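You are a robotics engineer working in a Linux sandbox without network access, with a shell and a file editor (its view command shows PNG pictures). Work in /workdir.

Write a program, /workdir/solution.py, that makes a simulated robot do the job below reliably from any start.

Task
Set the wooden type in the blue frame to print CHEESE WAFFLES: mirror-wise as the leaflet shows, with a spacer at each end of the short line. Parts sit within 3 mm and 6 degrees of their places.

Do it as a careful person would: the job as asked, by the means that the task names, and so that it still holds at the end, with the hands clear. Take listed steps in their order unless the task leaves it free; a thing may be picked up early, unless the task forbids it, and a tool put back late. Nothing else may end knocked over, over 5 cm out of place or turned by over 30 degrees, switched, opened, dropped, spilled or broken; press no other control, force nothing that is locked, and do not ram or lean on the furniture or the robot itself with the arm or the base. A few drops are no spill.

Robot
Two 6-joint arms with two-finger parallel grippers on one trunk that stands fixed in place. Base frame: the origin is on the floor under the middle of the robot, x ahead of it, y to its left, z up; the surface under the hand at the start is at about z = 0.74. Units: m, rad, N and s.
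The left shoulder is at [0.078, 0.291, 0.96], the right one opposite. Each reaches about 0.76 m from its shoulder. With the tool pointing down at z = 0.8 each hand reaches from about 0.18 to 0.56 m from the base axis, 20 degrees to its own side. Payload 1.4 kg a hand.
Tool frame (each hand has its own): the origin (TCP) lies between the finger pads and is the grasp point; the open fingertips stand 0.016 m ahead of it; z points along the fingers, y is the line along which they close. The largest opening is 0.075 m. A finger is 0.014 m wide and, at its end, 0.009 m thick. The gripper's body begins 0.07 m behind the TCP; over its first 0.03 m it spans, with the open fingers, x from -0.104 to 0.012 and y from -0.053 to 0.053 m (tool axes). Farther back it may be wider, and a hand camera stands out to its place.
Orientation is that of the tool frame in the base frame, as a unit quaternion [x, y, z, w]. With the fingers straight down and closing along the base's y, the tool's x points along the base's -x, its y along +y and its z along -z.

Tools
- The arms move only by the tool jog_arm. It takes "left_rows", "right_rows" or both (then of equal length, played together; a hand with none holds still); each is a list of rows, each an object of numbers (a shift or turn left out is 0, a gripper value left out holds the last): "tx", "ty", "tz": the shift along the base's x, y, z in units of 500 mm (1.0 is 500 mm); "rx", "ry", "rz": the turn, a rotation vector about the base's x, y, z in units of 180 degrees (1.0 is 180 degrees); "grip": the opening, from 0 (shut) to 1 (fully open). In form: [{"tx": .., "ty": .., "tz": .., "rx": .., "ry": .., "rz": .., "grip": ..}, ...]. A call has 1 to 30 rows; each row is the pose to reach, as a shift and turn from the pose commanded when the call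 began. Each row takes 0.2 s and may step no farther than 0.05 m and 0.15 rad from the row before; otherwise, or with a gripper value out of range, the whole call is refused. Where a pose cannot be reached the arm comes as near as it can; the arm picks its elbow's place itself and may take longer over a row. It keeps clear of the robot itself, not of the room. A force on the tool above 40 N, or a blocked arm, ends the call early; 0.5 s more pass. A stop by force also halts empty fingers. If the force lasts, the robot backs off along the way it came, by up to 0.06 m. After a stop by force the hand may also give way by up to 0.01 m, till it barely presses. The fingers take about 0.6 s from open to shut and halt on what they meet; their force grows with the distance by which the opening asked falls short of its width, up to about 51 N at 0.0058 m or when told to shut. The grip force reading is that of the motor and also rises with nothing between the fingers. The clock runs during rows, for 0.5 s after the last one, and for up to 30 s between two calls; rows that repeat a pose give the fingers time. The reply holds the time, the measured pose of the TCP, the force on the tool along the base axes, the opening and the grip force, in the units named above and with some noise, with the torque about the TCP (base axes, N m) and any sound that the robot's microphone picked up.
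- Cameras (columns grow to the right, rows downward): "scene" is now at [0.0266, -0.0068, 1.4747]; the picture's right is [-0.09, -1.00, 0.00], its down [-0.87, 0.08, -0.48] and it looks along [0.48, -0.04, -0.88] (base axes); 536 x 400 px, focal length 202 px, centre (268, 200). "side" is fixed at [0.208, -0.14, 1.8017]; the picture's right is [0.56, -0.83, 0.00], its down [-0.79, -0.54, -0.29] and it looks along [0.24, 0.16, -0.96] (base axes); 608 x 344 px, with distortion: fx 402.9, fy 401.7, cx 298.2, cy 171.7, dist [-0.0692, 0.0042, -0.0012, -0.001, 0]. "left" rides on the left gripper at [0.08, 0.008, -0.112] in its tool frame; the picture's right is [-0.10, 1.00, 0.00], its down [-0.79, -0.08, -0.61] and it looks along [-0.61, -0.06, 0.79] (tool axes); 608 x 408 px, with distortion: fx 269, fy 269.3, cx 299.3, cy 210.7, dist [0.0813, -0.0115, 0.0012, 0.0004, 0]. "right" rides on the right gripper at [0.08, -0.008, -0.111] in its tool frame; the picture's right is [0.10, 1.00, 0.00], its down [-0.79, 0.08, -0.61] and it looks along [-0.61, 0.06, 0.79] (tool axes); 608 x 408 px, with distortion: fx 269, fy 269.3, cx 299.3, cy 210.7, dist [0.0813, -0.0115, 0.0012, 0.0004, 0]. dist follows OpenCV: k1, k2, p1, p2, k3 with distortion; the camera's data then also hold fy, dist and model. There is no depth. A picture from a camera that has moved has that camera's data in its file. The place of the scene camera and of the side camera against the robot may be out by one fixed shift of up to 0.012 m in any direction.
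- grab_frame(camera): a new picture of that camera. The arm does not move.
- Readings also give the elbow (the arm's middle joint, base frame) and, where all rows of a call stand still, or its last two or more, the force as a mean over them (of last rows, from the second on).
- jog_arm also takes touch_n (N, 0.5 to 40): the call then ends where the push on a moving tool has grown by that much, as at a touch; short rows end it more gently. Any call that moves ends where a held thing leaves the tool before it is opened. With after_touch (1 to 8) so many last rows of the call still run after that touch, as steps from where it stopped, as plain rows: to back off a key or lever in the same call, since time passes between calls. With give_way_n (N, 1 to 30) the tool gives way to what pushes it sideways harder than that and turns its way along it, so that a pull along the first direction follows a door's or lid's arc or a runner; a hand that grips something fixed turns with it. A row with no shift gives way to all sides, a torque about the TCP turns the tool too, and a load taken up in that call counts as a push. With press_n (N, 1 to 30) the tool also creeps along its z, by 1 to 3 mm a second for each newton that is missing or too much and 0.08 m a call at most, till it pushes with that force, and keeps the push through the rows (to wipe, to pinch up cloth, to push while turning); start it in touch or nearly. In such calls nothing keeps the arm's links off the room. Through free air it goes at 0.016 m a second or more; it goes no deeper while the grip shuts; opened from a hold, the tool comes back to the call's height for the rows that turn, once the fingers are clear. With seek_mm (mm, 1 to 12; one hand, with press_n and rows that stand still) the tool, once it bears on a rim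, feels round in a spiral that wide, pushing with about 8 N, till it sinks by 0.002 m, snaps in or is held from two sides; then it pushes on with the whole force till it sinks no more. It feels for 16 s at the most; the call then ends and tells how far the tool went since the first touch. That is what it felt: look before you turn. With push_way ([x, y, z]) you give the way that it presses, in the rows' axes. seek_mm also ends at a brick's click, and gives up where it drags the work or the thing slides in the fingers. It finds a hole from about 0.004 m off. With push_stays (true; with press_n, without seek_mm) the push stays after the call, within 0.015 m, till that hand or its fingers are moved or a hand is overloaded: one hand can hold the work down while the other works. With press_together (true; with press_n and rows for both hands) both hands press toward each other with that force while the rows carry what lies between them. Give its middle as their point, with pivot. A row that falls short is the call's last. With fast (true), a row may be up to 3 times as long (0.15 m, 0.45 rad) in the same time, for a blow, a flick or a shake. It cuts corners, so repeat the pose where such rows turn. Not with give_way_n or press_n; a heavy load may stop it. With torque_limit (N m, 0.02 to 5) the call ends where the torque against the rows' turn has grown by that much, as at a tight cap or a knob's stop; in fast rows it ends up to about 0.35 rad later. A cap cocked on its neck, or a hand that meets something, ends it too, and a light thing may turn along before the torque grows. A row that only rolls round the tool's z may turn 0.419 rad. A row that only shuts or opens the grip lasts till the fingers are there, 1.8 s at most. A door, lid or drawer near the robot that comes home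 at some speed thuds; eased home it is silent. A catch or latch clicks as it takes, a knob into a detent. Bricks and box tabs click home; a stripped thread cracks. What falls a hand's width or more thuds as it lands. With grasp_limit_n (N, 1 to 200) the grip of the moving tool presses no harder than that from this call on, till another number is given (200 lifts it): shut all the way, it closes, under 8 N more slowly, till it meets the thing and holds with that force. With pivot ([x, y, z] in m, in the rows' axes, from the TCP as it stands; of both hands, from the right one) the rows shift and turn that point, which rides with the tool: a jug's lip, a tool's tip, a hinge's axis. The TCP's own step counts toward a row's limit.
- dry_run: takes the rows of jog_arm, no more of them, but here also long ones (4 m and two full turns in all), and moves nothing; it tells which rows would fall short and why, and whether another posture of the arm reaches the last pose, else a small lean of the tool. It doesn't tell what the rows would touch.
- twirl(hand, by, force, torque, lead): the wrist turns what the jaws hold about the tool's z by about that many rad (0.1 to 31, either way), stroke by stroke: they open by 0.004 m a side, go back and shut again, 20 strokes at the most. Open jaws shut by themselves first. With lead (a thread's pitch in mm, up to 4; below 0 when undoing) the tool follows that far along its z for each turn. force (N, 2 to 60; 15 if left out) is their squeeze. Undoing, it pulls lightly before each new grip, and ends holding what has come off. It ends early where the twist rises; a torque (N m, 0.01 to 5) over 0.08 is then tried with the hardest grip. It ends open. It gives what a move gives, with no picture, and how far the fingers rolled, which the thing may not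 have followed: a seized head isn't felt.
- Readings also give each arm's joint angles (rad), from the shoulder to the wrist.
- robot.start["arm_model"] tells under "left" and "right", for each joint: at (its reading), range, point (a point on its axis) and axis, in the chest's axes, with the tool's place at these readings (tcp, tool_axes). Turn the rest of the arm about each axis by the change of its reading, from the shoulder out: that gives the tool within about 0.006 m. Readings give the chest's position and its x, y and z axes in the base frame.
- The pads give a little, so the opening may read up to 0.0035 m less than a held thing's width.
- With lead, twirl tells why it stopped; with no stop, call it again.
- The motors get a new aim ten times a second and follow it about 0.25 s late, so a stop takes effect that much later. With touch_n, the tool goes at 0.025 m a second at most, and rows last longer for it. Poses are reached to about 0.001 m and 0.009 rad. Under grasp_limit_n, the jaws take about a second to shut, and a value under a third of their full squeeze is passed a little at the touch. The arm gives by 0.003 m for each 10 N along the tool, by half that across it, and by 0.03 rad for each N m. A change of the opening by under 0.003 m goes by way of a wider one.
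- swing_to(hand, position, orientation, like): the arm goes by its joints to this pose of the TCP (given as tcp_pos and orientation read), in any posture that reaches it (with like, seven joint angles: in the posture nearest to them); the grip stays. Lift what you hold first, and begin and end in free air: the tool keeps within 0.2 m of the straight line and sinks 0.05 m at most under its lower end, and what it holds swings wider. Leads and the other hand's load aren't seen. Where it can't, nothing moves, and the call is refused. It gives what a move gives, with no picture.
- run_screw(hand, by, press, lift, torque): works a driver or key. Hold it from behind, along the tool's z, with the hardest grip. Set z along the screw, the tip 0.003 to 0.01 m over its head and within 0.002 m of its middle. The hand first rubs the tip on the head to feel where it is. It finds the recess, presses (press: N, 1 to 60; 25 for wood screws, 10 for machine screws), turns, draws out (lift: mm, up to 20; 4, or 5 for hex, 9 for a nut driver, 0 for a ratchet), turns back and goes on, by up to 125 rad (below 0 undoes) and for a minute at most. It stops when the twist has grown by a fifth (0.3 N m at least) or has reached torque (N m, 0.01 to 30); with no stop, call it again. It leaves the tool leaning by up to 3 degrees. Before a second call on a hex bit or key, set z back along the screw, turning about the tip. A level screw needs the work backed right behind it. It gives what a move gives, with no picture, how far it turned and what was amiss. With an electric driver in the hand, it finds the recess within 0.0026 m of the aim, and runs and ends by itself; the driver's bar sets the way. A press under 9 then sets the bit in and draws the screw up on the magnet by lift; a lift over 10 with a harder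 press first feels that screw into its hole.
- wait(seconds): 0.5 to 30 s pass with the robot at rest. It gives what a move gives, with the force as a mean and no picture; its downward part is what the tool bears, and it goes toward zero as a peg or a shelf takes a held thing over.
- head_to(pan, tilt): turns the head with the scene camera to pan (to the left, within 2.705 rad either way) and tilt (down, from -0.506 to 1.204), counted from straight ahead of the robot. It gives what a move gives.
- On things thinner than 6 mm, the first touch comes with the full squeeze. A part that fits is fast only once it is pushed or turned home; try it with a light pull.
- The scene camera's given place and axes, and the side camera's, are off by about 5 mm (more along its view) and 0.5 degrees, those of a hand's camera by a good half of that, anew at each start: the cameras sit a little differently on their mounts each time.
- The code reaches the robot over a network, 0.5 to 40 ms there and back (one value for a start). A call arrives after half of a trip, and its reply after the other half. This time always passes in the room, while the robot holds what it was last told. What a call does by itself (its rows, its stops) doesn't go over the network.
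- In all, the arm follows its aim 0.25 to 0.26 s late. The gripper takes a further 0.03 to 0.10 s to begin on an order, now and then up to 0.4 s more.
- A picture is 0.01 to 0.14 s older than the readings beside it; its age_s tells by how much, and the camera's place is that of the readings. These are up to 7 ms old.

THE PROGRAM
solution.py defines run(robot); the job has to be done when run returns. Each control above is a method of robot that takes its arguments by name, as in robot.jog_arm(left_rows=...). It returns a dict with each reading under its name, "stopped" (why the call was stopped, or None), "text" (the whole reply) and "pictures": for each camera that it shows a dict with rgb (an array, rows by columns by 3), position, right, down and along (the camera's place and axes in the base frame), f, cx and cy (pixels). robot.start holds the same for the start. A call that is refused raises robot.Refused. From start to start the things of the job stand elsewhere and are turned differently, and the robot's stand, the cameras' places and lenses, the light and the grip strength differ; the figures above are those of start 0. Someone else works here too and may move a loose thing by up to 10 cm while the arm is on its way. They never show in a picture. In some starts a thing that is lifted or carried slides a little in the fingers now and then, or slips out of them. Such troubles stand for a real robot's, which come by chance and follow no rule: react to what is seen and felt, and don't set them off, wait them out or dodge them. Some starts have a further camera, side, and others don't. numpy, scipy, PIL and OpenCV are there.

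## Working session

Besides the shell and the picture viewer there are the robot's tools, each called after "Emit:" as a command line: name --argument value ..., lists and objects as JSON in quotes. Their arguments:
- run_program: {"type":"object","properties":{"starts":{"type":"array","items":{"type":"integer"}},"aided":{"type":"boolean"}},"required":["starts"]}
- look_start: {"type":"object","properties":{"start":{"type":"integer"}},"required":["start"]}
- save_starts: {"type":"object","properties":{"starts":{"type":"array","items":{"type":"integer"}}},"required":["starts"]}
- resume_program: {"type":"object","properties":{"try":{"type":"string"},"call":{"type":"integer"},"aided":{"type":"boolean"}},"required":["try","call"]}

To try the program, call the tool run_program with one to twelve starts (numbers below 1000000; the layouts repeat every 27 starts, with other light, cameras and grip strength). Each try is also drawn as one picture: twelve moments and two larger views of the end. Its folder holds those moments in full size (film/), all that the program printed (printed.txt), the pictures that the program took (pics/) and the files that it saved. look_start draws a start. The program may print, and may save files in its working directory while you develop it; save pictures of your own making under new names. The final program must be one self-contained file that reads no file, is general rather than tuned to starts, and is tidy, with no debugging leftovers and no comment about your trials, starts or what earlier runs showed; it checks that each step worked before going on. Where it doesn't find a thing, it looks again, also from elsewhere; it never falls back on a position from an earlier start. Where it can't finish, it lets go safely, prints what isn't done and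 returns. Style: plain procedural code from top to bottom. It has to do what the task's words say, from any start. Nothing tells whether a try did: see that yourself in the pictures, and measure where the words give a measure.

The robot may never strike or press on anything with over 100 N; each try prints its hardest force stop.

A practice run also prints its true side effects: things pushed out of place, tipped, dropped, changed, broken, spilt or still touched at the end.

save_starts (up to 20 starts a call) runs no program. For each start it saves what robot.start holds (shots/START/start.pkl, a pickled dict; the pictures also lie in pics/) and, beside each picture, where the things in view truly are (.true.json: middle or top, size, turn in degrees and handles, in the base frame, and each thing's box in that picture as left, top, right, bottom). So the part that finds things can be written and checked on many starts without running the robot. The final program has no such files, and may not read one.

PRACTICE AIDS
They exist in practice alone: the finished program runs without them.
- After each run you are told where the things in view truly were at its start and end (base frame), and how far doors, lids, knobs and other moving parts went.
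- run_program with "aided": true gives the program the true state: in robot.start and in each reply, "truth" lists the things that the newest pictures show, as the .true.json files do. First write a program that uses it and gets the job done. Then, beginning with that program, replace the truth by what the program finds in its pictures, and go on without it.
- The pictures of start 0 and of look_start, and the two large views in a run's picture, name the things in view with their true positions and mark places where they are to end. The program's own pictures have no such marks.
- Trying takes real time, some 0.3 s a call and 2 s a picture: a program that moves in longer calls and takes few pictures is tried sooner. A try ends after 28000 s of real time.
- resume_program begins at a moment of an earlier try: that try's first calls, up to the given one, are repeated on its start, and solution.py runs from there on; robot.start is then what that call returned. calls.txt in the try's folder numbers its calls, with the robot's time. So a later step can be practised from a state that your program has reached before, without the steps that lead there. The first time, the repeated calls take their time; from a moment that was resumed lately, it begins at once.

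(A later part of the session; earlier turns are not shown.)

View /workdir/view/a.png

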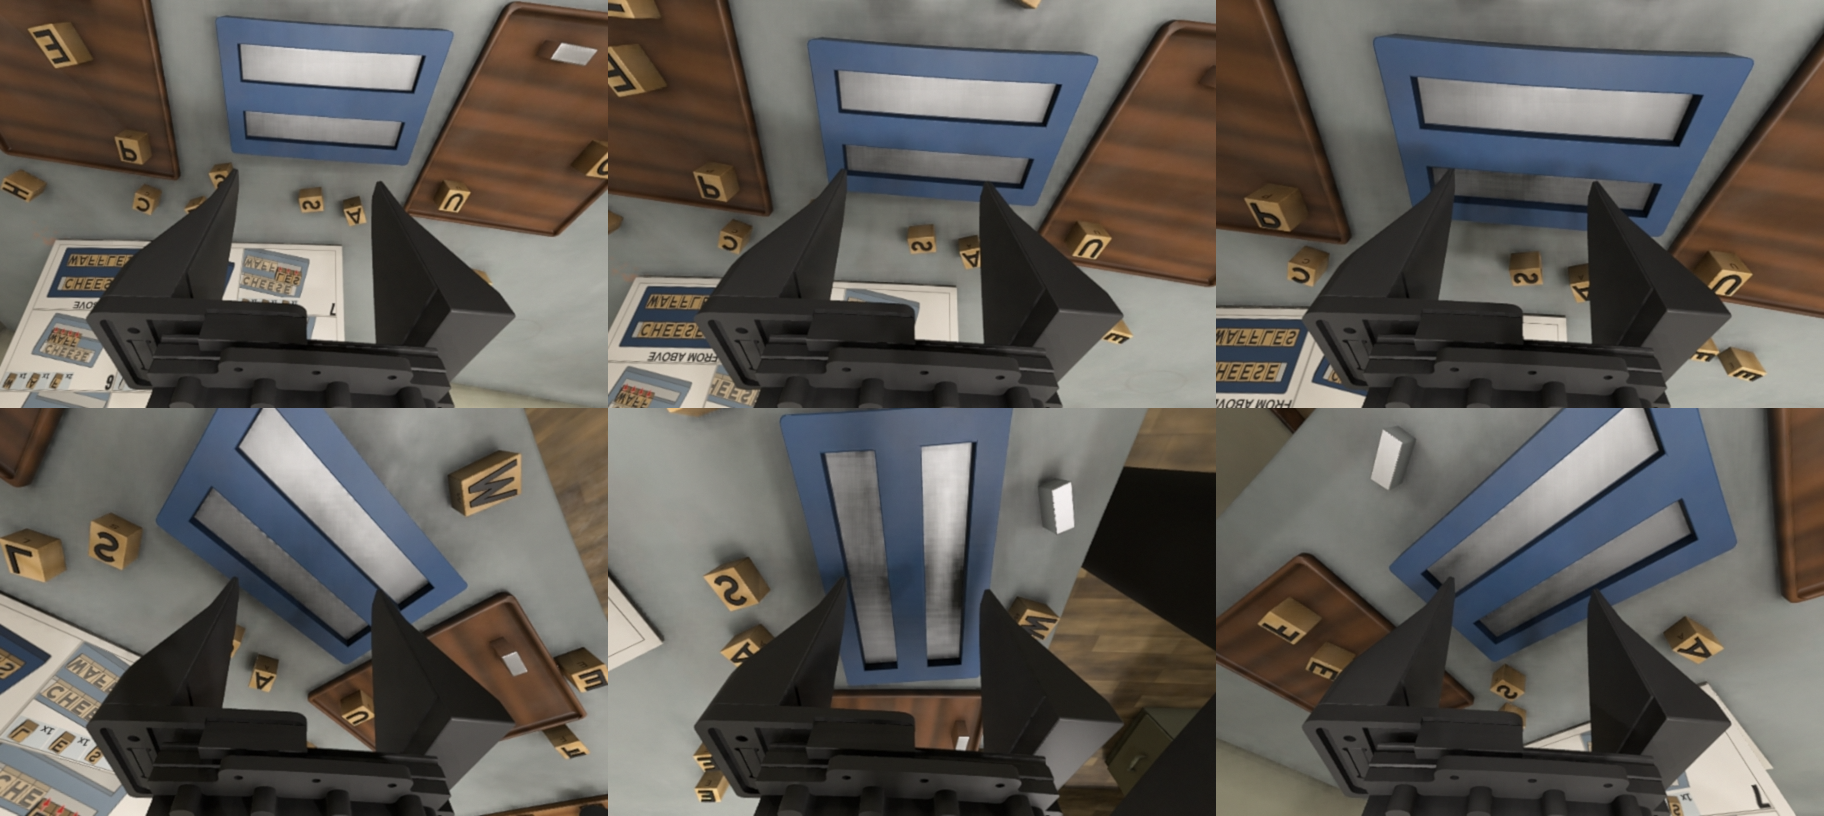

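View /workdir/view/b.png

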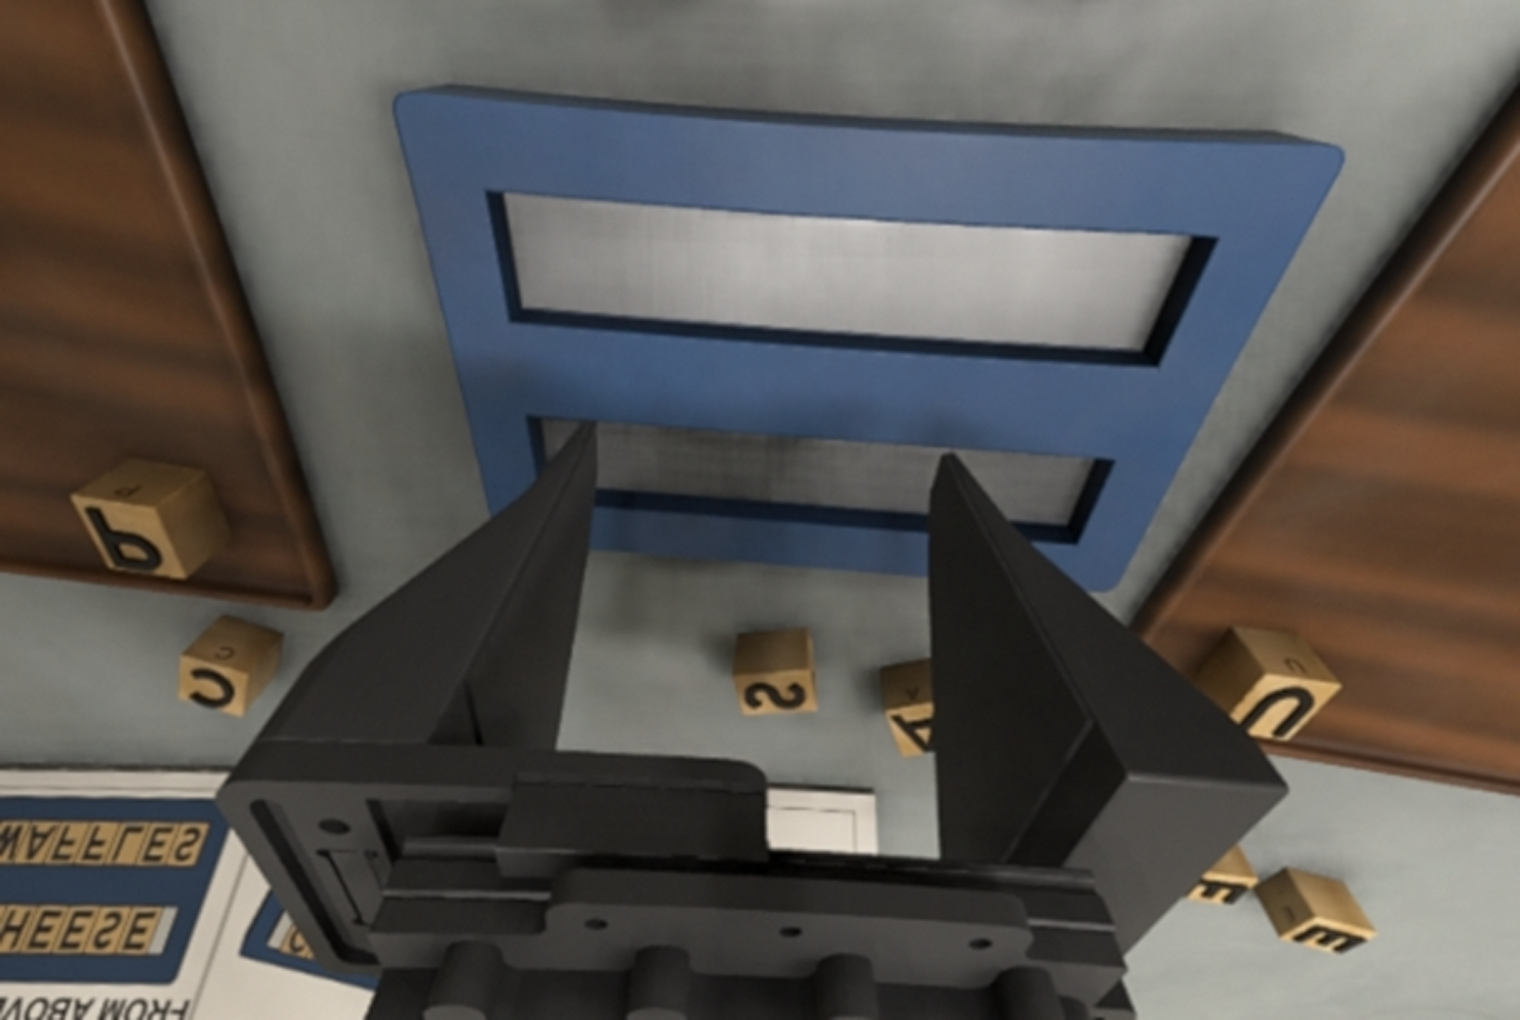

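```bash
cd /workdir; cat > exp/geo.py <<'EOF'
import numpy as np, cv2, json, sys
from scipy.spatial.transform import Rotation as R
from scipy.optimize import least_squares
from scipy.ndimage import map_coordinates
def load(p):
    c=json.load(open(p+'.json')); c['rgb']=cv2.imread(p+'.png')[...,::-1].copy(); return c
def camT(c):
    T=np.eye(4); M=np.array([c['right'],c['down'],c['along']]).T
    T[:3,:3]=R.from_matrix(M).as_matrix(); T[:3,3]=c['position']; return T
def proj(c,T,P):
    q=(P-T[:3,3])@T[:3,:3]; x=q[...,0]/q[...,2]; y=q[...,1]/q[...,2]
    k1,k2,p1,p2,k3=c.get('dist',np.zeros(5)); r2=x*x+y*y; d=1+k1*r2+k2*r2*r2+k3*r2**3
    return np.stack([c['f']*(x*d+2*p1*x*y+p2*(r2+2*x*x))+c['cx'], c.get('fy',c['f'])*(y*d+p1*(r2+2*y*y)+2*p2*x*y)+c['cy']],-1)
def pose(v):
    T=np.eye(4); T[:3,:3]=R.from_rotvec(v[3:]).as_matrix(); T[:3,3]=v[:3]; return T
EOF
cat > exp/m1.py <<'EOF'
from geo import *
c=load('../runs/004_start0/pics/010_right'); T0=camT(c)
F=pose(np.array([0.381,-0.034,0.762,0,0,np.radians(95)]))
px=(np.array([(486,191),(1218,238),(1158,366),(510,322),(527,416),(1114,460),(1077,544),(393,90),(1349,146),(1113,593),(521,309),(1143,349),(1068,526)])+.5)/2.5-.5
def pts(g):
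    L,a,b,c_,d,dep=g
    return np.array([(-L,a,0),(L,a,0),(L,b,0),(-L,b,0),(-L,c_,0),(L,c_,0),(L,d,0),(-.094,.058,0),(.094,.058,0),(.094,-.058,0),(-L,b,-dep),(L,b,-dep),(L,d,-dep)])
def res(x):
    P=pts(x[6:])@F[:3,:3].T+F[:3,3]
    return (proj(c,T0@pose(x[:6]),P)-px).ravel()
s=least_squares(res,[0]*6+[.078,.04,.01,-.01,-.04,.01])
print(s.x[:3]*1e3,np.degrees(s.x[3:6]),s.x[6:]*1e3,s.fun.round(2))
EOF
cd exp; python3 m1.py
```

```text
[-8.21908869  6.80576087  1.78562234] [ 0.91411089 -1.22224432 -3.0776346 ] [ 78.50621732  41.30062412  12.98377573 -13.08365307 -41.1841102
   9.0325603 ] [ 0.31  0.25 -0.02 -0.32  0.06 -0.14 -0.03 -0.51 -0.21  0.15  0.43  0.08
  0.25  0.13 -0.43  0.17 -0.12 -0.12 -0.36 -0.2   0.42 -0.22 -0.06  0.83
 -0.17 -0.09]
```

```bash
cd /workdir; cat > exp/kin.py <<'EOF'
import numpy as np
from scipy.spatial.transform import Rotation as R
J=[0,1,3,4,5,6]
def rot(axis,a):
    x,y,z=axis; K=np.array([[0,-z,y],[z,0,-x],[-y,x,0]])
    return np.eye(3)+np.sin(a)*K+(1-np.cos(a))*K@K
def mk(p,Rm):
    T=np.eye(4); T[:3,:3]=Rm; T[:3,3]=p; return T
def arm(model,chest=(0,0,0.96)):
    ax=np.array(model['axis'])[J]; ax/=np.linalg.norm(ax,axis=1)[:,None]
    return dict(at=np.array(model['at'])[J],lim=np.array(model['range'])[J],point=np.array(model['point'])[J]+chest,axis=ax,
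        tool=mk(np.array(model['tcp'])+chest,R.from_matrix(np.array(model['tool_axes']).T).as_matrix()))
def fk(A,q,jac=False):
    T=np.eye(4); ax=[];pt=[]
    for i in range(6):
        ax.append(T[:3,:3]@A['axis'][i]); pt.append(T[:3,:3]@A['point'][i]+T[:3,3])
        Rm=rot(A['axis'][i],q[i]-A['at'][i]); T=T@mk(A['point'][i]-Rm@A['point'][i],Rm)
    T=T@A['tool']
    if not jac: return T
    ax=np.array(ax);pt=np.array(pt)
    return T,np.vstack([np.cross(ax,T[:3,3]-pt).T,ax.T]),ax,pt
def diff(T1,T0): return np.r_[T1[:3,3]-T0[:3,3],R.from_matrix(T1[:3,:3]@T0[:3,:3].T).as_rotvec()]
def ik(A,T,q0,n=60):
    q=np.array(q0,float)
    for _ in range(n):
        T0,Jm,_,_=fk(A,q,True); e=diff(T,T0)
        if np.abs(e).max()<1e-6: break
        d=np.linalg.solve(Jm.T@Jm+1e-6*np.eye(6),Jm.T@e); q+=d*min(1,.3/np.abs(d).max())
    return q,np.abs(e).max()
def down(yaw=0,tilt=0):
    return (R.from_euler('z',yaw,degrees=True)*R.from_quat([0,1,0,0])*R.from_euler('y',tilt,degrees=True)).as_matrix()
def row(T,T0,**k):
    d=diff(T,T0); return dict(zip(['tx','ty','tz','rx','ry','rz'],map(float,np.r_[d[:3]/.5,d[3:]/np.pi])),**k)
def readT(r,h): return mk(r[h+'_tcp_pos'],R.from_quat(r[h+'_orientation']).as_matrix())
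def readq(r,h): return np.array(r[h+'_joint angles'])[J]
EOF
cat > solution.py <<'EOF'
import numpy as np, pickle, time, os, sys
sys.path.insert(0,'/workdir/exp')
from kin import *
LOG=[]
def rec(tag,r,**k):
    LOG.append(dict(tag=tag,r={a:b for a,b in r.items() if a not in('text',)},**k)); return r
def run(robot):
    try: go(robot)
    finally: pickle.dump(LOG,open('log.pkl','wb'))
def go(robot):
    s=rec('start',robot.start)
    A={h:arm(s['arm_model'][h]) for h in('left','right')}
    fr=[t for t in s['truth'] if 'frame' in t['name']][0]['centre']
    def swing(h,T):
        return rec('swing',robot.swing_to(hand=h,position=list(map(float,T[:3,3])),orientation=list(map(float,R.from_matrix(T[:3,:3]).as_quat()))),h=h,T=T)
    def jog(h,Ts,T0,tag='jog',**k):
        return rec(tag,getattr(robot,'jog_arm')(**{h+'_rows':[row(T,T0) for T in Ts]}),h=h,T=Ts[-1],**k)
    rng=np.random.default_rng(0)
    swing('left',mk([0.25,0.4,0.95],down()))
    h='right'
    T=mk([0.38,-0.05,0.84],down(90)); swing(h,T)
    q0,_=ik(A[h],T,[.7,.8,1.3,1,1.57,-.7])
    # all joints stepped together in small steps, there and back
    stepv=np.array([.003,.003,.003,.008,.008,.012])
    q=q0.copy()
    for sgn,n in((1,12),(-1,22),(1,20)):
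        for i in range(n):
            q=q+sgn*stepv*np.array([1,-1,1,1,1,1]); T1=fk(A[h],q); jog(h,[T1],T,tag='step',q=q.copy()); T=T1
    rec('wait',robot.wait(seconds=2))
    # decaying wobble
    amp=np.array([.02,.02,.02,.06,.06,.11])
    for trial in range(4):
        q=q0+rng.normal(0,.04,6); T1=fk(A[h],q); swing(h,T1); T=T1
        n=[6,10,14,20][trial]
        Ts=[fk(A[h],q+amp*.6*(1-i/n)*(-1)**(i//2)) for i in range(n)]+[T]
        try: jog(h,Ts,T,tag='wobble',q=q.copy())
        except robot.Refused as e: print(e)
    for h,sg in(('right',1),('left',-1)):
        if h=='left':
            swing('right',mk([0.25,-0.4,0.95],down()))
        n=0
        while n<30:
            yaw=rng.uniform(-150,150); tilt=rng.choice([0,0,rng.uniform(-30,30)])
            Rm=down(yaw,tilt)
            if n%3==0: Rm=R.from_rotvec(rng.normal(0,.12,3)).as_matrix()@Rm
            hgt=rng.uniform(.05,.2)
            camdir=Rm@np.array([-0.35,0,0.94]); aim=np.array(fr)+np.r_[rng.normal(0,.02,2),0]
            cam=aim-camdir*(hgt+.11)/-camdir[2]
            p=cam-Rm@np.array([.08,0,-.112])
            T=mk(p,Rm)
            if p[2]<.82: continue
            q,e=ik(A[h],T,[.7,.8,1.3,1,1.57,sg*(.7-sg*np.radians(yaw))])
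            if e>1e-4 or (q<A[h]['lim'][:,0]+.15).any() or (q>A[h]['lim'][:,1]-.15).any(): continue
            try: swing(h,T)
            except robot.Refused as e: print(h,e,q); continue
            rec('grab',robot.grab_frame(camera=h),h=h); n+=1
    for g in (0.5,0.37,0.15,0):
        rec('grip',robot.jog_arm(left_rows=[{'grip':g}],right_rows=[{'grip':g}]))
        rec('gripgrab',robot.grab_frame(camera='left'),h='left')
        rec('gripgrab',robot.grab_frame(camera='right'),h='right')
EOF
```

```text
(no output)
```

Emit:
run_program --starts '[0,26]' --aided true

```text
start 0: the program ran to its end; ended at 133 s after 198 calls; force stops 0; side effects: none; picture: runs/005_start0/film.png
truly, at the start (base frame, m): type frame middle [0.381, -0.034, 0.751], turned 95.0 degrees; letter c block middle [0.538, -0.233, 0.752], turned 70.0 degrees; letter h block middle [0.544, -0.376, 0.752], turned -35.0 degrees; letter e block middle [0.28, 0.204, 0.752], turned 179.0 degrees; letter e block middle [0.375, -0.265, 0.757], turned 109.0 degrees; letter s block middle [0.487, -0.134, 0.752], turned -71.0 degrees; letter e block middle [0.577, 0.172, 0.752], turned -176.0 degrees; letter w block middle [0.281, 0.0, 0.752], turned 74.0 degrees; letter a block middle [0.507, 0.03, 0.752], turned -62.0 degrees; letter f block middle [0.327, -0.249, 0.757], turned -84.0 degrees; letter f block middle [0.322, 0.31, 0.752], turned 3.0 degrees; letter l block middle [0.543, -0.168, 0.752], turned -62.0 degrees; letter e block middle [0.598, 0.232, 0.752], turned 172.0 degrees; letter s block middle [0.499, -0.026, 0.752], turned -162.0 degrees; metal spacer middle [0.288, -0.082, 0.75], turned -156.0 degrees; metal spacer middle [0.319, 0.147, 0.755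], turned -3.0 degrees
truly, at the end (base frame, m): type frame middle [0.381, -0.034, 0.751], turned 95.0 degrees; letter c block middle [0.538, -0.233, 0.752], turned 70.0 degrees; letter h block middle [0.544, -0.376, 0.752], turned -35.0 degrees; letter e block middle [0.28, 0.204, 0.752], turned 179.0 degrees; letter e block middle [0.375, -0.265, 0.757], turned 109.0 degrees; letter s block middle [0.487, -0.134, 0.752], turned -71.0 degrees; letter e block middle [0.577, 0.172, 0.752], turned -176.0 degrees; letter w block middle [0.281, 0.0, 0.752], turned 74.0 degrees; letter a block middle [0.507, 0.03, 0.752], turned -62.0 degrees; letter f block middle [0.327, -0.249, 0.757], turned -84.0 degrees; letter f block middle [0.322, 0.31, 0.752], turned 3.0 degrees; letter l block middle [0.543, -0.168, 0.752], turned -62.0 degrees; letter e block middle [0.598, 0.232, 0.752], turned 172.0 degrees; letter s block middle [0.499, -0.026, 0.752], turned -162.0 degrees; metal spacer middle [0.288, -0.082, 0.75], turned -156.0 degrees; metal spacer middle [0.319, 0.147, 0.755], turned -3.0 degrees
row 3 steps farther than a row can; nothing moved
row 3 steps farther than a row can; nothing moved
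row 3 steps farther than a row can; nothing moved

start 26: the program ran to its end; ended at 131 s after 198 calls; force stops 0; side effects: none; picture: runs/005_start26/film.png
truly, at the start (base frame, m): type frame middle [0.393, -0.01, 0.751], turned -90.0 degrees; letter c block middle [0.291, -0.053, 0.752], turned -59.0 degrees; letter h block middle [0.55, -0.254, 0.752], turned -40.0 degrees; letter e block middle [0.558, -0.084, 0.752], turned -17.0 degrees; letter e block middle [0.428, -0.301, 0.757], turned -145.0 degrees; letter s block middle [0.342, -0.409, 0.752], turned 49.0 degrees; letter e block middle [0.4, 0.229, 0.757], turned -73.0 degrees; letter w block middle [0.384, 0.363, 0.752], turned 58.0 degrees; letter a block middle [0.557, 0.168, 0.752], turned -162.0 degrees; letter f block middle [0.642, -0.315, 0.752], turned -132.0 degrees; letter f block middle [0.497, 0.027, 0.752], turned -162.0 degrees; letter l block middle [0.439, -0.222, 0.757], turned 179.0 degrees; letter e block middle [0.594, 0.218, 0.752], turned 172.0 degrees; letter s block middle [0.504, -0.099, 0.752], turned -136.0 degrees; metal spacer middle [0.326, -0.197, 0.755], turned -81.0 degrees; metal spacer middle [0.658, 0.194, 0.75], turned -82.0 degrees
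truly, at the end (base frame, m): type frame middle [0.393, -0.01, 0.751], turned -90.0 degrees; letter c block middle [0.291, -0.053, 0.752], turned -59.0 degrees; letter h block middle [0.55, -0.254, 0.752], turned -40.0 degrees; letter e block middle [0.558, -0.084, 0.752], turned -17.0 degrees; letter e block middle [0.428, -0.301, 0.757], turned -145.0 degrees; letter s block middle [0.342, -0.409, 0.752], turned 49.0 degrees; letter e block middle [0.4, 0.229, 0.757], turned -73.0 degrees; letter w block middle [0.384, 0.363, 0.752], turned 58.0 degrees; letter a block middle [0.557, 0.168, 0.752], turned -162.0 degrees; letter f block middle [0.642, -0.315, 0.752], turned -132.0 degrees; letter f block middle [0.497, 0.027, 0.752], turned -162.0 degrees; letter l block middle [0.439, -0.222, 0.757], turned 179.0 degrees; letter e block middle [0.594, 0.218, 0.752], turned 172.0 degrees; letter s block middle [0.504, -0.099, 0.752], turned -136.0 degrees; metal spacer middle [0.326, -0.197, 0.755], turned -81.0 degrees; metal spacer middle [0.658, 0.194, 0.75], turned -82.0 degrees
row 3 steps farther than a row can; nothing moved
row 3 steps farther than a row can; nothing moved
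row 3 steps farther than a row can; nothing moved
```

```bash
ls /workdir/runs
```

```text
003_start1
004_start0
005_start0
005_start26
```

```bash
cd /workdir/exp; ls -l --time-style=full-iso ../runs/005_start*/solution.py ../runs/005_start*/log.pkl; cat > a1.py <<'EOF'
import pickle,sys
from kin import *
np.set_printoptions(precision=1,suppress=True,linewidth=200)
L=pickle.load(open(sys.argv[1],'rb'))
s=L[0]['r']; A={h:arm(s['arm_model'][h]) for h in('left','right')}
errs=[]
for e in L:
    if e['tag'] in('swing','step','wobble'):
        h=e['h']; q=readq(e['r'],h); errs.append(diff(readT(e['r'],h),fk(A[h],q)))
errs=np.array(errs); print('fk vs read',errs.mean(0)*1e3,errs.std(0)*1e3)
k=0
for e in L:
    if e['tag'] in('step','wobble'):
        h=e['h']; q=readq(e['r'],h)
        k+=1
        if k<36 or e['tag']=='wobble': print(e['tag'],(q-e['q'])*1e3,q*1e3,np.array(e['r'][h+'_force']))
E=[]
for e in L:
    if e['tag']=='swing':
        h=e['h']; q=readq(e['r'],h); qc,_=ik(A[h],e['T'],q); E.append((q-qc)*1e3)
E=np.array(E); print(E[8:20]); print(np.abs(E[8:38]).mean(0),np.abs(E[8:38]).max(0),np.abs(E[39:]).mean(0),np.abs(E[39:]).max(0))
EOF
python3 a1.py ../runs/005_start0/log.pkl; python3 a1.py ../runs/005_start26/log.pkl | tail -1
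```

```text
-rw-r--r-- 1 agent agent 54028550 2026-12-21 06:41:15.323970967 +0000 ../runs/005_start0/log.pkl
-rw-r--r-- 1 agent agent     2868 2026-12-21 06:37:02.428363717 +0000 ../runs/005_start0/solution.py
-rw-r--r-- 1 agent agent 54028550 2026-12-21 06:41:16.687971014 +0000 ../runs/005_start26/log.pkl
-rw-r--r-- 1 agent agent     2868 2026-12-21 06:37:03.282528318 +0000 ../runs/005_start26/solution.py
fk vs read [ 0.  -0.   0.2  0.1  0.  -0. ] [0.6 0.7 0.6 1.6 1.5 1.4]
step [ -1.8 -12.4  16.1   0.6   1.2   5.9] [ 744.  707. 1421. 1026. 1580. -810.] [-6.6 -6.3 -1. ]
step [-3.8 -9.4  9.1 -7.4 -5.8 -4.1] [ 745.  707. 1417. 1026. 1581. -808.] [-4.1 -4.6  0.2]
step [ -6.8  -6.4   6.1 -13.4 -13.8 -13.1] [ 745.  707. 1417. 1028. 1581. -805.] [-0.2 -2.4 -0.1]
step [ -5.8  -3.4   3.1 -14.4 -17.8 -19.1] [ 749.  707. 1417. 1035. 1585. -799.] [ 0.2 -1.6  0.9]
step [ -3.8  -2.4   0.1 -10.4 -10.8 -16.1] [ 754.  705. 1417. 1047. 1600. -784.] [2.9 1.9 0.7]
step [ -6.8   0.6  -2.9 -11.4 -16.8 -17.1] [ 754.  705. 1417. 1054. 1602. -773.] [4.2 2.2 0.6]
step [ -4.8   3.6  -0.9 -17.4 -15.8 -13.1] [ 759.  705. 1422. 1056. 1611. -757.] [5.7 3.6 0.9]
step [ -5.8   6.6   2.1 -18.4 -16.8 -13.1] [ 761.  705. 1428. 1063. 1618. -745.] [ 5.5  3.8 -0.9]
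step [ -5.8   9.6  -0.9 -10.4 -14.8 -11.1] [ 764.  705. 1428. 1079. 1628. -731.] [ 2.6  2.2 -1. ]
step [ -4.8  12.6  -2.9 -13.4 -16.8 -16.1] [ 768.  705. 1429. 1084. 1634. -724.] [ 6.8  5.3 -0.1]
step [ -2.8  15.6   7.1 -19.4 -12.8 -11.1] [ 773.  705. 1442. 1086. 1646. -707.] [ 5.7  3.2 -1.4]
step [ -3.8  16.6   5.1 -17.4 -13.8 -16.1] [ 775.  703. 1443. 1096. 1653. -700.] [ 5.6  4.3 -1.3]
step [-2.8 13.6  8.1 -7.4 -3.8 -4.1] [ 773.  703. 1443. 1098. 1655. -700.] [ 4.5  4.3 -1.2]
step [ 0.2 10.6 11.1 -1.4  2.2  5.9] [ 773.  703. 1443. 1096. 1653. -702.] [ 1.2  1.4 -2.5]
step [ 1.2  7.6 14.1  6.6 10.2 14.9] [ 771.  703. 1443. 1096. 1653. -705.] [ 0.6  1.8 -1.2]
step [ 3.2  6.6 17.1  9.6 14.2 17.9] [ 770.  705. 1443. 1091. 1649. -714.] [ 0.2 -0.5 -1.5]
step [ 4.2  1.6 20.1  5.6 14.2 19.9] [ 768.  703. 1443. 1079. 1641. -724.] [ 0.9  2.2 -2. ]
step [ 7.2 -1.4 23.1  2.6 16.2 18.9] [ 768.  703. 1443. 1068. 1635. -737.] [ 1.1  1.5 -1. ]
step [ 8.2 -2.4 26.1  5.6 14.2 17.9] [ 766.  705. 1443. 1063. 1625. -750.] [-3.8 -1.5 -1.2]
step [ 6.2 -5.4 29.1 -2.4 11.2 11.9] [ 761.  705. 1443. 1047. 1614. -768.] [ 0.   1.4 -0.3]
step [ 7.2 -8.4 32.1  5.6 11.2 13.9] [ 759.  705. 1443. 1047. 1606. -778.] [-4.2 -2.9 -1.7]
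step [  8.2 -11.4  28.1  11.6  12.2  19.9] [ 757.  705. 1436. 1045. 1599. -784.] [-5.5 -3.7 -1.2]
step [  8.2 -14.4  31.1   9.6  14.2  16.9] [ 754.  705. 1436. 1035. 1593. -799.] [-5.3 -3.4 -0.8]
step [  9.2 -17.4  33.1   7.6  16.2  17.9] [ 752.  705. 1435. 1025. 1587. -810.] [-6.6 -5.  -0.7]
step [  7.2 -20.4  32.1   9.6  11.2  15.9] [ 747.  705. 1431. 1019. 1574. -824.] [-6.4 -4.7 -0.9]
step [ 10.2 -23.4  35.1   2.6  14.2  15.9] [ 747.  705. 1431. 1004. 1569. -836.] [-4.7 -3.3  0. ]
step [  8.2 -26.4  38.1   1.6  15.2  20.9] [ 742.  705. 1431.  995. 1562. -843.] [-6.7 -4.9 -1.1]
step [  9.2 -29.4  32.1   5.6  14.2  20.9] [ 740.  705. 1422.  991. 1553. -855.] [-6.1 -4.2  0.4]
step [  9.2 -32.4  35.1   6.6  14.2  16.9] [ 737.  705. 1422.  984. 1545. -871.] [-6.7 -4.1 -0.1]
step [  8.2 -35.4  37.1   4.6  15.2  18.9] [ 733.  705. 1421.  974. 1538. -881.] [-6.5 -4.4  0.7]
step [  8.2 -36.4  40.1   0.6  16.2  16.9] [ 730.  707. 1421.  962. 1531. -895.] [-6.2 -4.5  0.5]
step [  7.2 -34.4  32.1   6.6  13.2  15.9] [ 726.  712. 1410.  960. 1520. -908.] [-8.3 -6.2  0.8]
step [  7.2 -35.4  33.1   2.6  14.2  15.9] [ 723.  714. 1408.  948. 1513. -920.] [-5.6 -4.1  0.6]
step [  6.2 -35.4  36.1   6.6  13.2  13.9] [ 719.  717. 1408.  944. 1504. -934.] [-9.3 -5.3 -0.7]
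step [  3.2 -30.4  32.1  -1.4   5.2   1.9] [ 719.  719. 1407.  944. 1504. -934.] [-4.4 -3.1  0.1]
wobble [  6.1  -7.1  24.5 -10.6   0.6   0.4] [ 754.  710. 1452. 1011. 1550. -813.] [ 3.6  3.7 -0.2]
[[  3.3  12.9  22.4 -27.3  21.1  91.1]
 [-19.7   1.7  15.2 -32.6  61.2  28. ]
 [ -0.5 -46.   63.3 -14.9 -25.8 -76.7]
 [ -3.8   6.   24.3 -26.9 -10.8  73.4]
 [  2.4   3.2  -1.4  21.2 -30.4 -33.3]
 [ -4.1   9.1   7.5   9.7 -19.2 -74.2]
 [ -1.4 -30.7   4.6  11.2  13.1  84.8]
 [  3.  -45.2  49.8 -48.8 -12.5 -83. ]
 [  2.8  12.3   5.3  15.7  21.2 -82. ]
 [ -0.7 -42.1  54.4 -35.9   9.2 -72.5]
 [  4.2  19.1   6.1  17.8 -28.3  83.4]
 [ -1.  -40.4  46.3 -35.6  26.2 -84. ]]
[ 3.9 23.  26.3 20.3 19.4 71.3] [19.7 46.  63.3 48.8 61.2 91.1] [ 5.2 18.6 20.2 28.9 23.4 63.1] [14.7 37.1 37.3 81.2 51.4 87.9]
[ 4.9 26.1 47.  27.8 21.6 71.2] [ 22.3  60.5 110.7  74.3  89.4  90.2] [ 4.9 21.7 23.  27.3 20.4 55.1] [15.3 54.2 39.8 45.8 54.5 89.2]
```

```bash
cd /workdir/exp; python3 -c "
import pickle,cv2,numpy as np
L=pickle.load(open('../runs/005_start26/log.pkl','rb'))
ims=[e['r']['pictures'][e['h']]['rgb'][...,::-1] for e in L if e['tag']=='gripgrab']
print([(e['r']['left_finger_gap'],e['r']['right_finger_gap'],e['r']['time_s']) for e in L if e['tag']=='grip'])
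cv2.imwrite('../view/a.png',np.vstack([np.hstack([ims[0],ims[2],ims[6]]),np.hstack([ims[1],ims[3],ims[7]])]))
"
```

```text
[(0.037, 0.0379, 128.1), (0.0279, 0.028, 129.0), (0.0111, 0.0108, 130.0), (0.0, 0.0, 131.0)]
```

View /workdir/view/a.png

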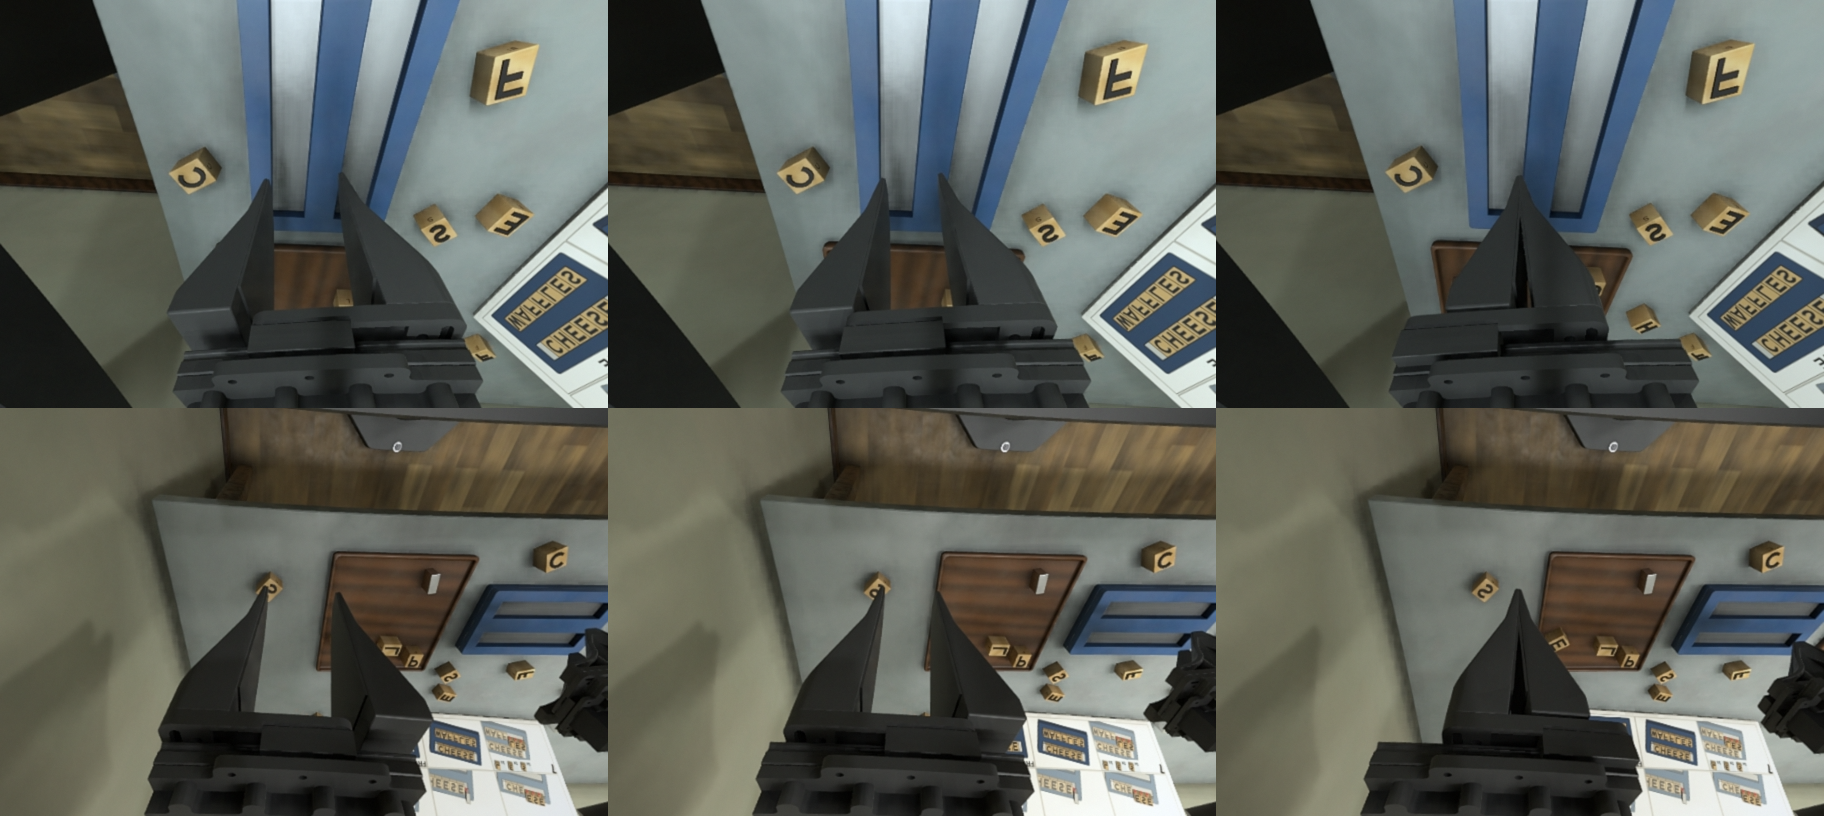

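```bash
cd /workdir/exp; cat > fr.py <<'EOF'
from geo import *
def rectedges(x0,x1,y0,y1,out,trim,step=.003):
    P=[];N=[];K=[]
    for k,(a,b,n) in enumerate([((x0,y0),(x1,y0),(0,-1)),((x0,y1),(x1,y1),(0,1)),((x0,y0),(x0,y1),(-1,0)),((x1,y0),(x1,y1),(1,0))]):
        a=np.array(a);b=np.array(b);L=np.linalg.norm(b-a)
        for t in np.linspace(trim,L-trim,max(3,int(L/(step if k<2 else step/2)))):
            P.append(np.r_[a+(b-a)*t/L,0]);N.append(np.r_[np.array(n)*out,0]);K.append(k)
    return np.array(P),np.array(N),np.array(K)
def model(L=.0785,W=.0142,c=.027,OX=.094,OY=.058):
    parts=[rectedges(-OX,OX,-OY,OY,1,.006),rectedges(-L,L,c-W,c+W,-1,.003),rectedges(-L,L,-c-W,-c+W,-1,.003)]
    return np.vstack([p[0] for p in parts]),np.vstack([p[1] for p in parts]),np.concatenate([p[2]+4*i for i,p in enumerate(parts)])
P0,N0,K0=model()
def samp(img,uv):
    return cv2.remap(img,uv[...,0].astype(np.float32),uv[...,1].astype(np.float32),cv2.INTER_CUBIC,borderMode=cv2.BORDER_REPLICATE)
def blue(img):
    return (img[...,2]-img[...,0])/(img[...,2]+img[...,0]+20)
def measure(c,img,T,w):
    uv=proj(c,T,P0); tang=np.cross(N0,[0,0,1.]); d=proj(c,T,P0+tang*1e-3)-uv; n=np.stack([-d[:,1],d[:,0]],1); n/=np.linalg.norm(n,axis=1)[:,None]
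    n*=np.sign(((proj(c,T,P0+N0*1e-3)-uv)*n).sum(1))[:,None]
    q=(P0-T[:3,3])@T[:3,:3]
    ok=(q[:,2]>.03)&(np.abs(q[:,0]/q[:,2])<1.3)&(np.abs(q[:,1]/q[:,2])<1)&(uv[:,0]>5)&(uv[:,0]<602)&(uv[:,1]>5)&(uv[:,1]<402)
    ts=np.arange(-w-4,w+4.01,.5); tg=np.stack([-n[:,1],n[:,0]],1)
    pr=sum(samp(img,np.clip(uv[:,None]+ts[None,:,None]*n[:,None]+o*tg[:,None],-1,1e3)) for o in(-1,0,1))/3
    g=np.linalg.norm(pr[:,2:]-pr[:,:-2],axis=2)[:,7:-7]
    ins=pr[:,3:-13]; out=pr[:,13:-3]
    good=(blue(ins)>.17)&((ins[...,2]-ins[...,0])*.8>(out[...,2]-out[...,0]))
    pk=np.zeros_like(good); pk[:,1:-1]=(g[:,1:-1]>=g[:,:-2])&(g[:,1:-1]>=g[:,2:])&(g[:,1:-1]>8)
    t=ts[8:-8]
    sc=np.where(pk&good,np.minimum(g,25)*(ins[...,2]-ins[...,0])*np.exp(-.5*(t/w)**2),0); i=np.clip(sc.argmax(1),1,g.shape[1]-2); r=np.arange(len(i))
    ok&=sc.max(1)>0
    a,b,d=g[r,i-1],g[r,i],g[r,i+1]; off=t[i]+.25*(a-d)/np.minimum(a-2*b+d,-1e-6)
    return ok,uv+off[:,None]*n,n
def fit(c,T):
    img=c['rgb'].astype(np.float32); B=cv2.GaussianBlur((blue(img)>.17).astype(np.float32),(0,0),2)
    gx,gy=np.meshgrid(np.arange(-.102,.1021,.004),np.arange(-.066,.0661,.004)); G=np.stack([gx.ravel(),gy.ravel(),0*gx.ravel()],1)
    wt=np.where((abs(G[:,0])<.094)&(abs(G[:,1])<.058)&~((abs(G[:,0])<.0785)&(abs(abs(G[:,1])-.027)<.014)),1.,-1.)
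    best=(-1e9,)
    for a in np.radians(np.arange(-8,8.1,2)):
        for dx in np.arange(-.033,.0331,.003):
            Ts=pose(np.array([0,0,0,0,0,a])); dy=np.arange(-.033,.0331,.003)
            Q=(G@Ts[:3,:3].T)[None]+np.stack([dx+0*dy,dy,0*dy],1)[:,None]
            uv=np.clip(proj(c,T,Q),-5,1e3).astype(np.float32); v=cv2.remap(B,uv[...,0],uv[...,1],cv2.INTER_LINEAR)@wt
            if v.max()>best[0]: best=(v.max(),pose(np.array([dx,dy[v.argmax()],0,0,0,a])))
    T=np.linalg.inv(best[1])@T
    for w in(14,10,6,4,2.5,2.5):
        ok,m,n=measure(c,img,T,w)
        s=least_squares(lambda x:((proj(c,pose(x)@T,P0[ok])-m[ok])*n[ok]).sum(1),np.zeros(6),loss='cauchy',f_scale=w/6,x_scale=[1e-3]*3+[1e-2]*3)
        T=pose(s.x)@T
    k=np.abs(s.fun)<1; idx=np.flatnonzero(ok)[k]
    return T,idx,m[idx],n[idx],s.fun[k].std(),k.mean()
if __name__=='__main__':
    import pickle
    for run in sys.argv[1:]:
        L=pickle.load(open(f'../runs/{run}/log.pkl','rb')); t=[t for t in L[0]['r']['truth'] if 'frame' in t['name']][0]
        F=pose(np.array([*t['centre'][:2],.762,0,0,np.radians(t['yaw'])])); out=[]
        for i,e in enumerate(L):
            if e['tag']=='grab':
                c=e['r']['pictures'][e['h']]; T0=np.linalg.inv(F)@camT(c)
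                T,idx,m,n,sd,fr=fit(c,T0); out.append(dict(h=e['h'],c={k:v for k,v in c.items() if k!='rgb'},T=T,T0=T0,F=F,idx=idx,m=m,n=n,sd=sd,fr=fr,r=L[i-1]['r'],cmd=L[i-1]['T'],i=i))
        print(run,[(len(o['idx']),round(o['sd'],2),round(float(o['fr']),2)) for o in out if o['fr']<.9 or o['sd']>.3], np.median([o['sd'] for o in out]))
        pickle.dump((L[0]['r']['arm_model'],out),open(f'fit_{run}.pkl','wb'))
EOF
time python3 fr.py 005_start0 005_start26
cat > a2.py <<'EOF'
from fr import *
import pickle
from scipy.sparse import lil_matrix
for run in ['005_start0','005_start26']:
  for h in ['left','right']:
    _,out=pickle.load(open(f'fit_{run}.pkl','rb')); out=[o for o in out if o['fr']>.9 and o['h']==h]
    # offsets per edge, split by whether the wall under the edge is seen
    rows=[];Js=[];rs=[]
    for o in out:
        P=P0[o['idx']];N=N0[o['idx']];K=K0[o['idx']]
        f=lambda x,d=0:((proj(o['c'],pose(x)@o['T'],P+d)-o['m'])*o['n']).sum(1)
        r=f(np.zeros(6)); Jp=np.stack([(f(np.eye(6)[i]*1e-5)-r)/1e-5 for i in range(6)],1); g=(f(np.zeros(6),N*1e-5)-r)/1e-5
        seen=((o['T'][:3,3]-P)*N).sum(1)>0
        cols=[g*np.isin(K,[0,1]),g*np.isin(K,[2,3]),g*np.isin(K,[5,8]),g*np.isin(K,[4,9]),g*np.isin(K,[6,7,10,11]),1.*(seen&(K>3)),1.*(~seen&(K>3)),1.*(seen&(K<4)),1.*(~seen&(K<4))]
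        Jg=np.stack(cols,1); Q=np.eye(len(r))-Jp@np.linalg.pinv(Jp); Js.append(Q@Jg); rs.append(Q@r)
    Jg=np.vstack(Js); r=np.concatenate(rs); Jg[:,:5]*=1e-3
    x=np.linalg.lstsq(Jg[:,[0,2,3,4,5,6,7,8]],-r,rcond=None)[0]
    print(run,h,len(out),'OY %.2f slot outer edge %.2f inner edge %.2f  W %.2f L %.2f'%(58+x[0],41.2-x[1],12.8+x[2],28.4-x[1]-x[2],157-2*x[3]),x[4:].round(2),(r+Jg[:,[0,2,3,4,5,6,7,8]]@x).std())
EOF
python3 a2.py
```

```text
005_start0 [(343, np.float64(0.35), 0.97), (126, np.float64(0.33), 0.81), (426, np.float64(0.34), 0.99), (493, np.float64(0.33), 0.98), (361, np.float64(0.35), 0.98), (366, np.float64(0.34), 0.98), (136, np.float64(0.31), 0.88), (479, np.float64(0.32), 0.98), (529, np.float64(0.31), 0.98), (341, np.float64(0.33), 0.94), (437, np.float64(0.3), 0.88), (368, np.float64(0.32), 0.96), (493, np.float64(0.31), 0.94), (468, np.float64(0.31), 0.95), (335, np.float64(0.32), 0.92), (377, np.float64(0.32), 0.98), (547, np.float64(0.33), 0.99)] 0.2715775753030704
005_start26 [(497, np.float64(0.32), 0.99), (387, np.float64(0.32), 0.94), (386, np.float64(0.32), 0.98), (222, np.float64(0.41), 0.77), (432, np.float64(0.31), 1.0), (356, np.float64(0.37), 0.95), (415, np.float64(0.32), 0.98), (424, np.float64(0.33), 0.97), (380, np.float64(0.36), 0.96), (485, np.float64(0.31), 0.97), (539, np.float64(0.3), 0.99), (346, np.float64(0.33), 0.99), (455, np.float64(0.3), 0.97), (517, np.float64(0.31), 0.98), (551, np.float64(0.3), 0.99), (507, np.float64(0.33), 0.99), (515, np.float64(0.3), 0.97), (454, np.float64(0.34), 0.97), (530, np.float64(0.35), 0.99), (407, np.float64(0.33), 0.94), (341, np.float64(0.38), 0.93), (390, np.float64(0.32), 0.99)] 0.27613021392153947
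005_start0 left 29 OY 57.84 slot outer edge 41.54 inner edge 12.56  W 28.99 L 157.07 [-0.02  0.23  0.22  0.46] 0.20843261503220184
005_start0 right 28 OY 57.83 slot outer edge 41.55 inner edge 12.47  W 29.08 L 157.10 [0.32 0.1  0.41 0.28] 0.1962452229158585
005_start26 left 30 OY 57.86 slot outer edge 41.67 inner edge 12.63  W 29.04 L 157.18 [0.26 0.08 0.5  0.36] 0.2279978886586155
005_start26 right 29 OY 57.93 slot outer edge 41.72 inner edge 12.48  W 29.23 L 157.51 [0.18 0.22 0.42 0.48] 0.20362793957667621
real	1m43.616s
user	1m42.654s
sys	0m0.959s
```

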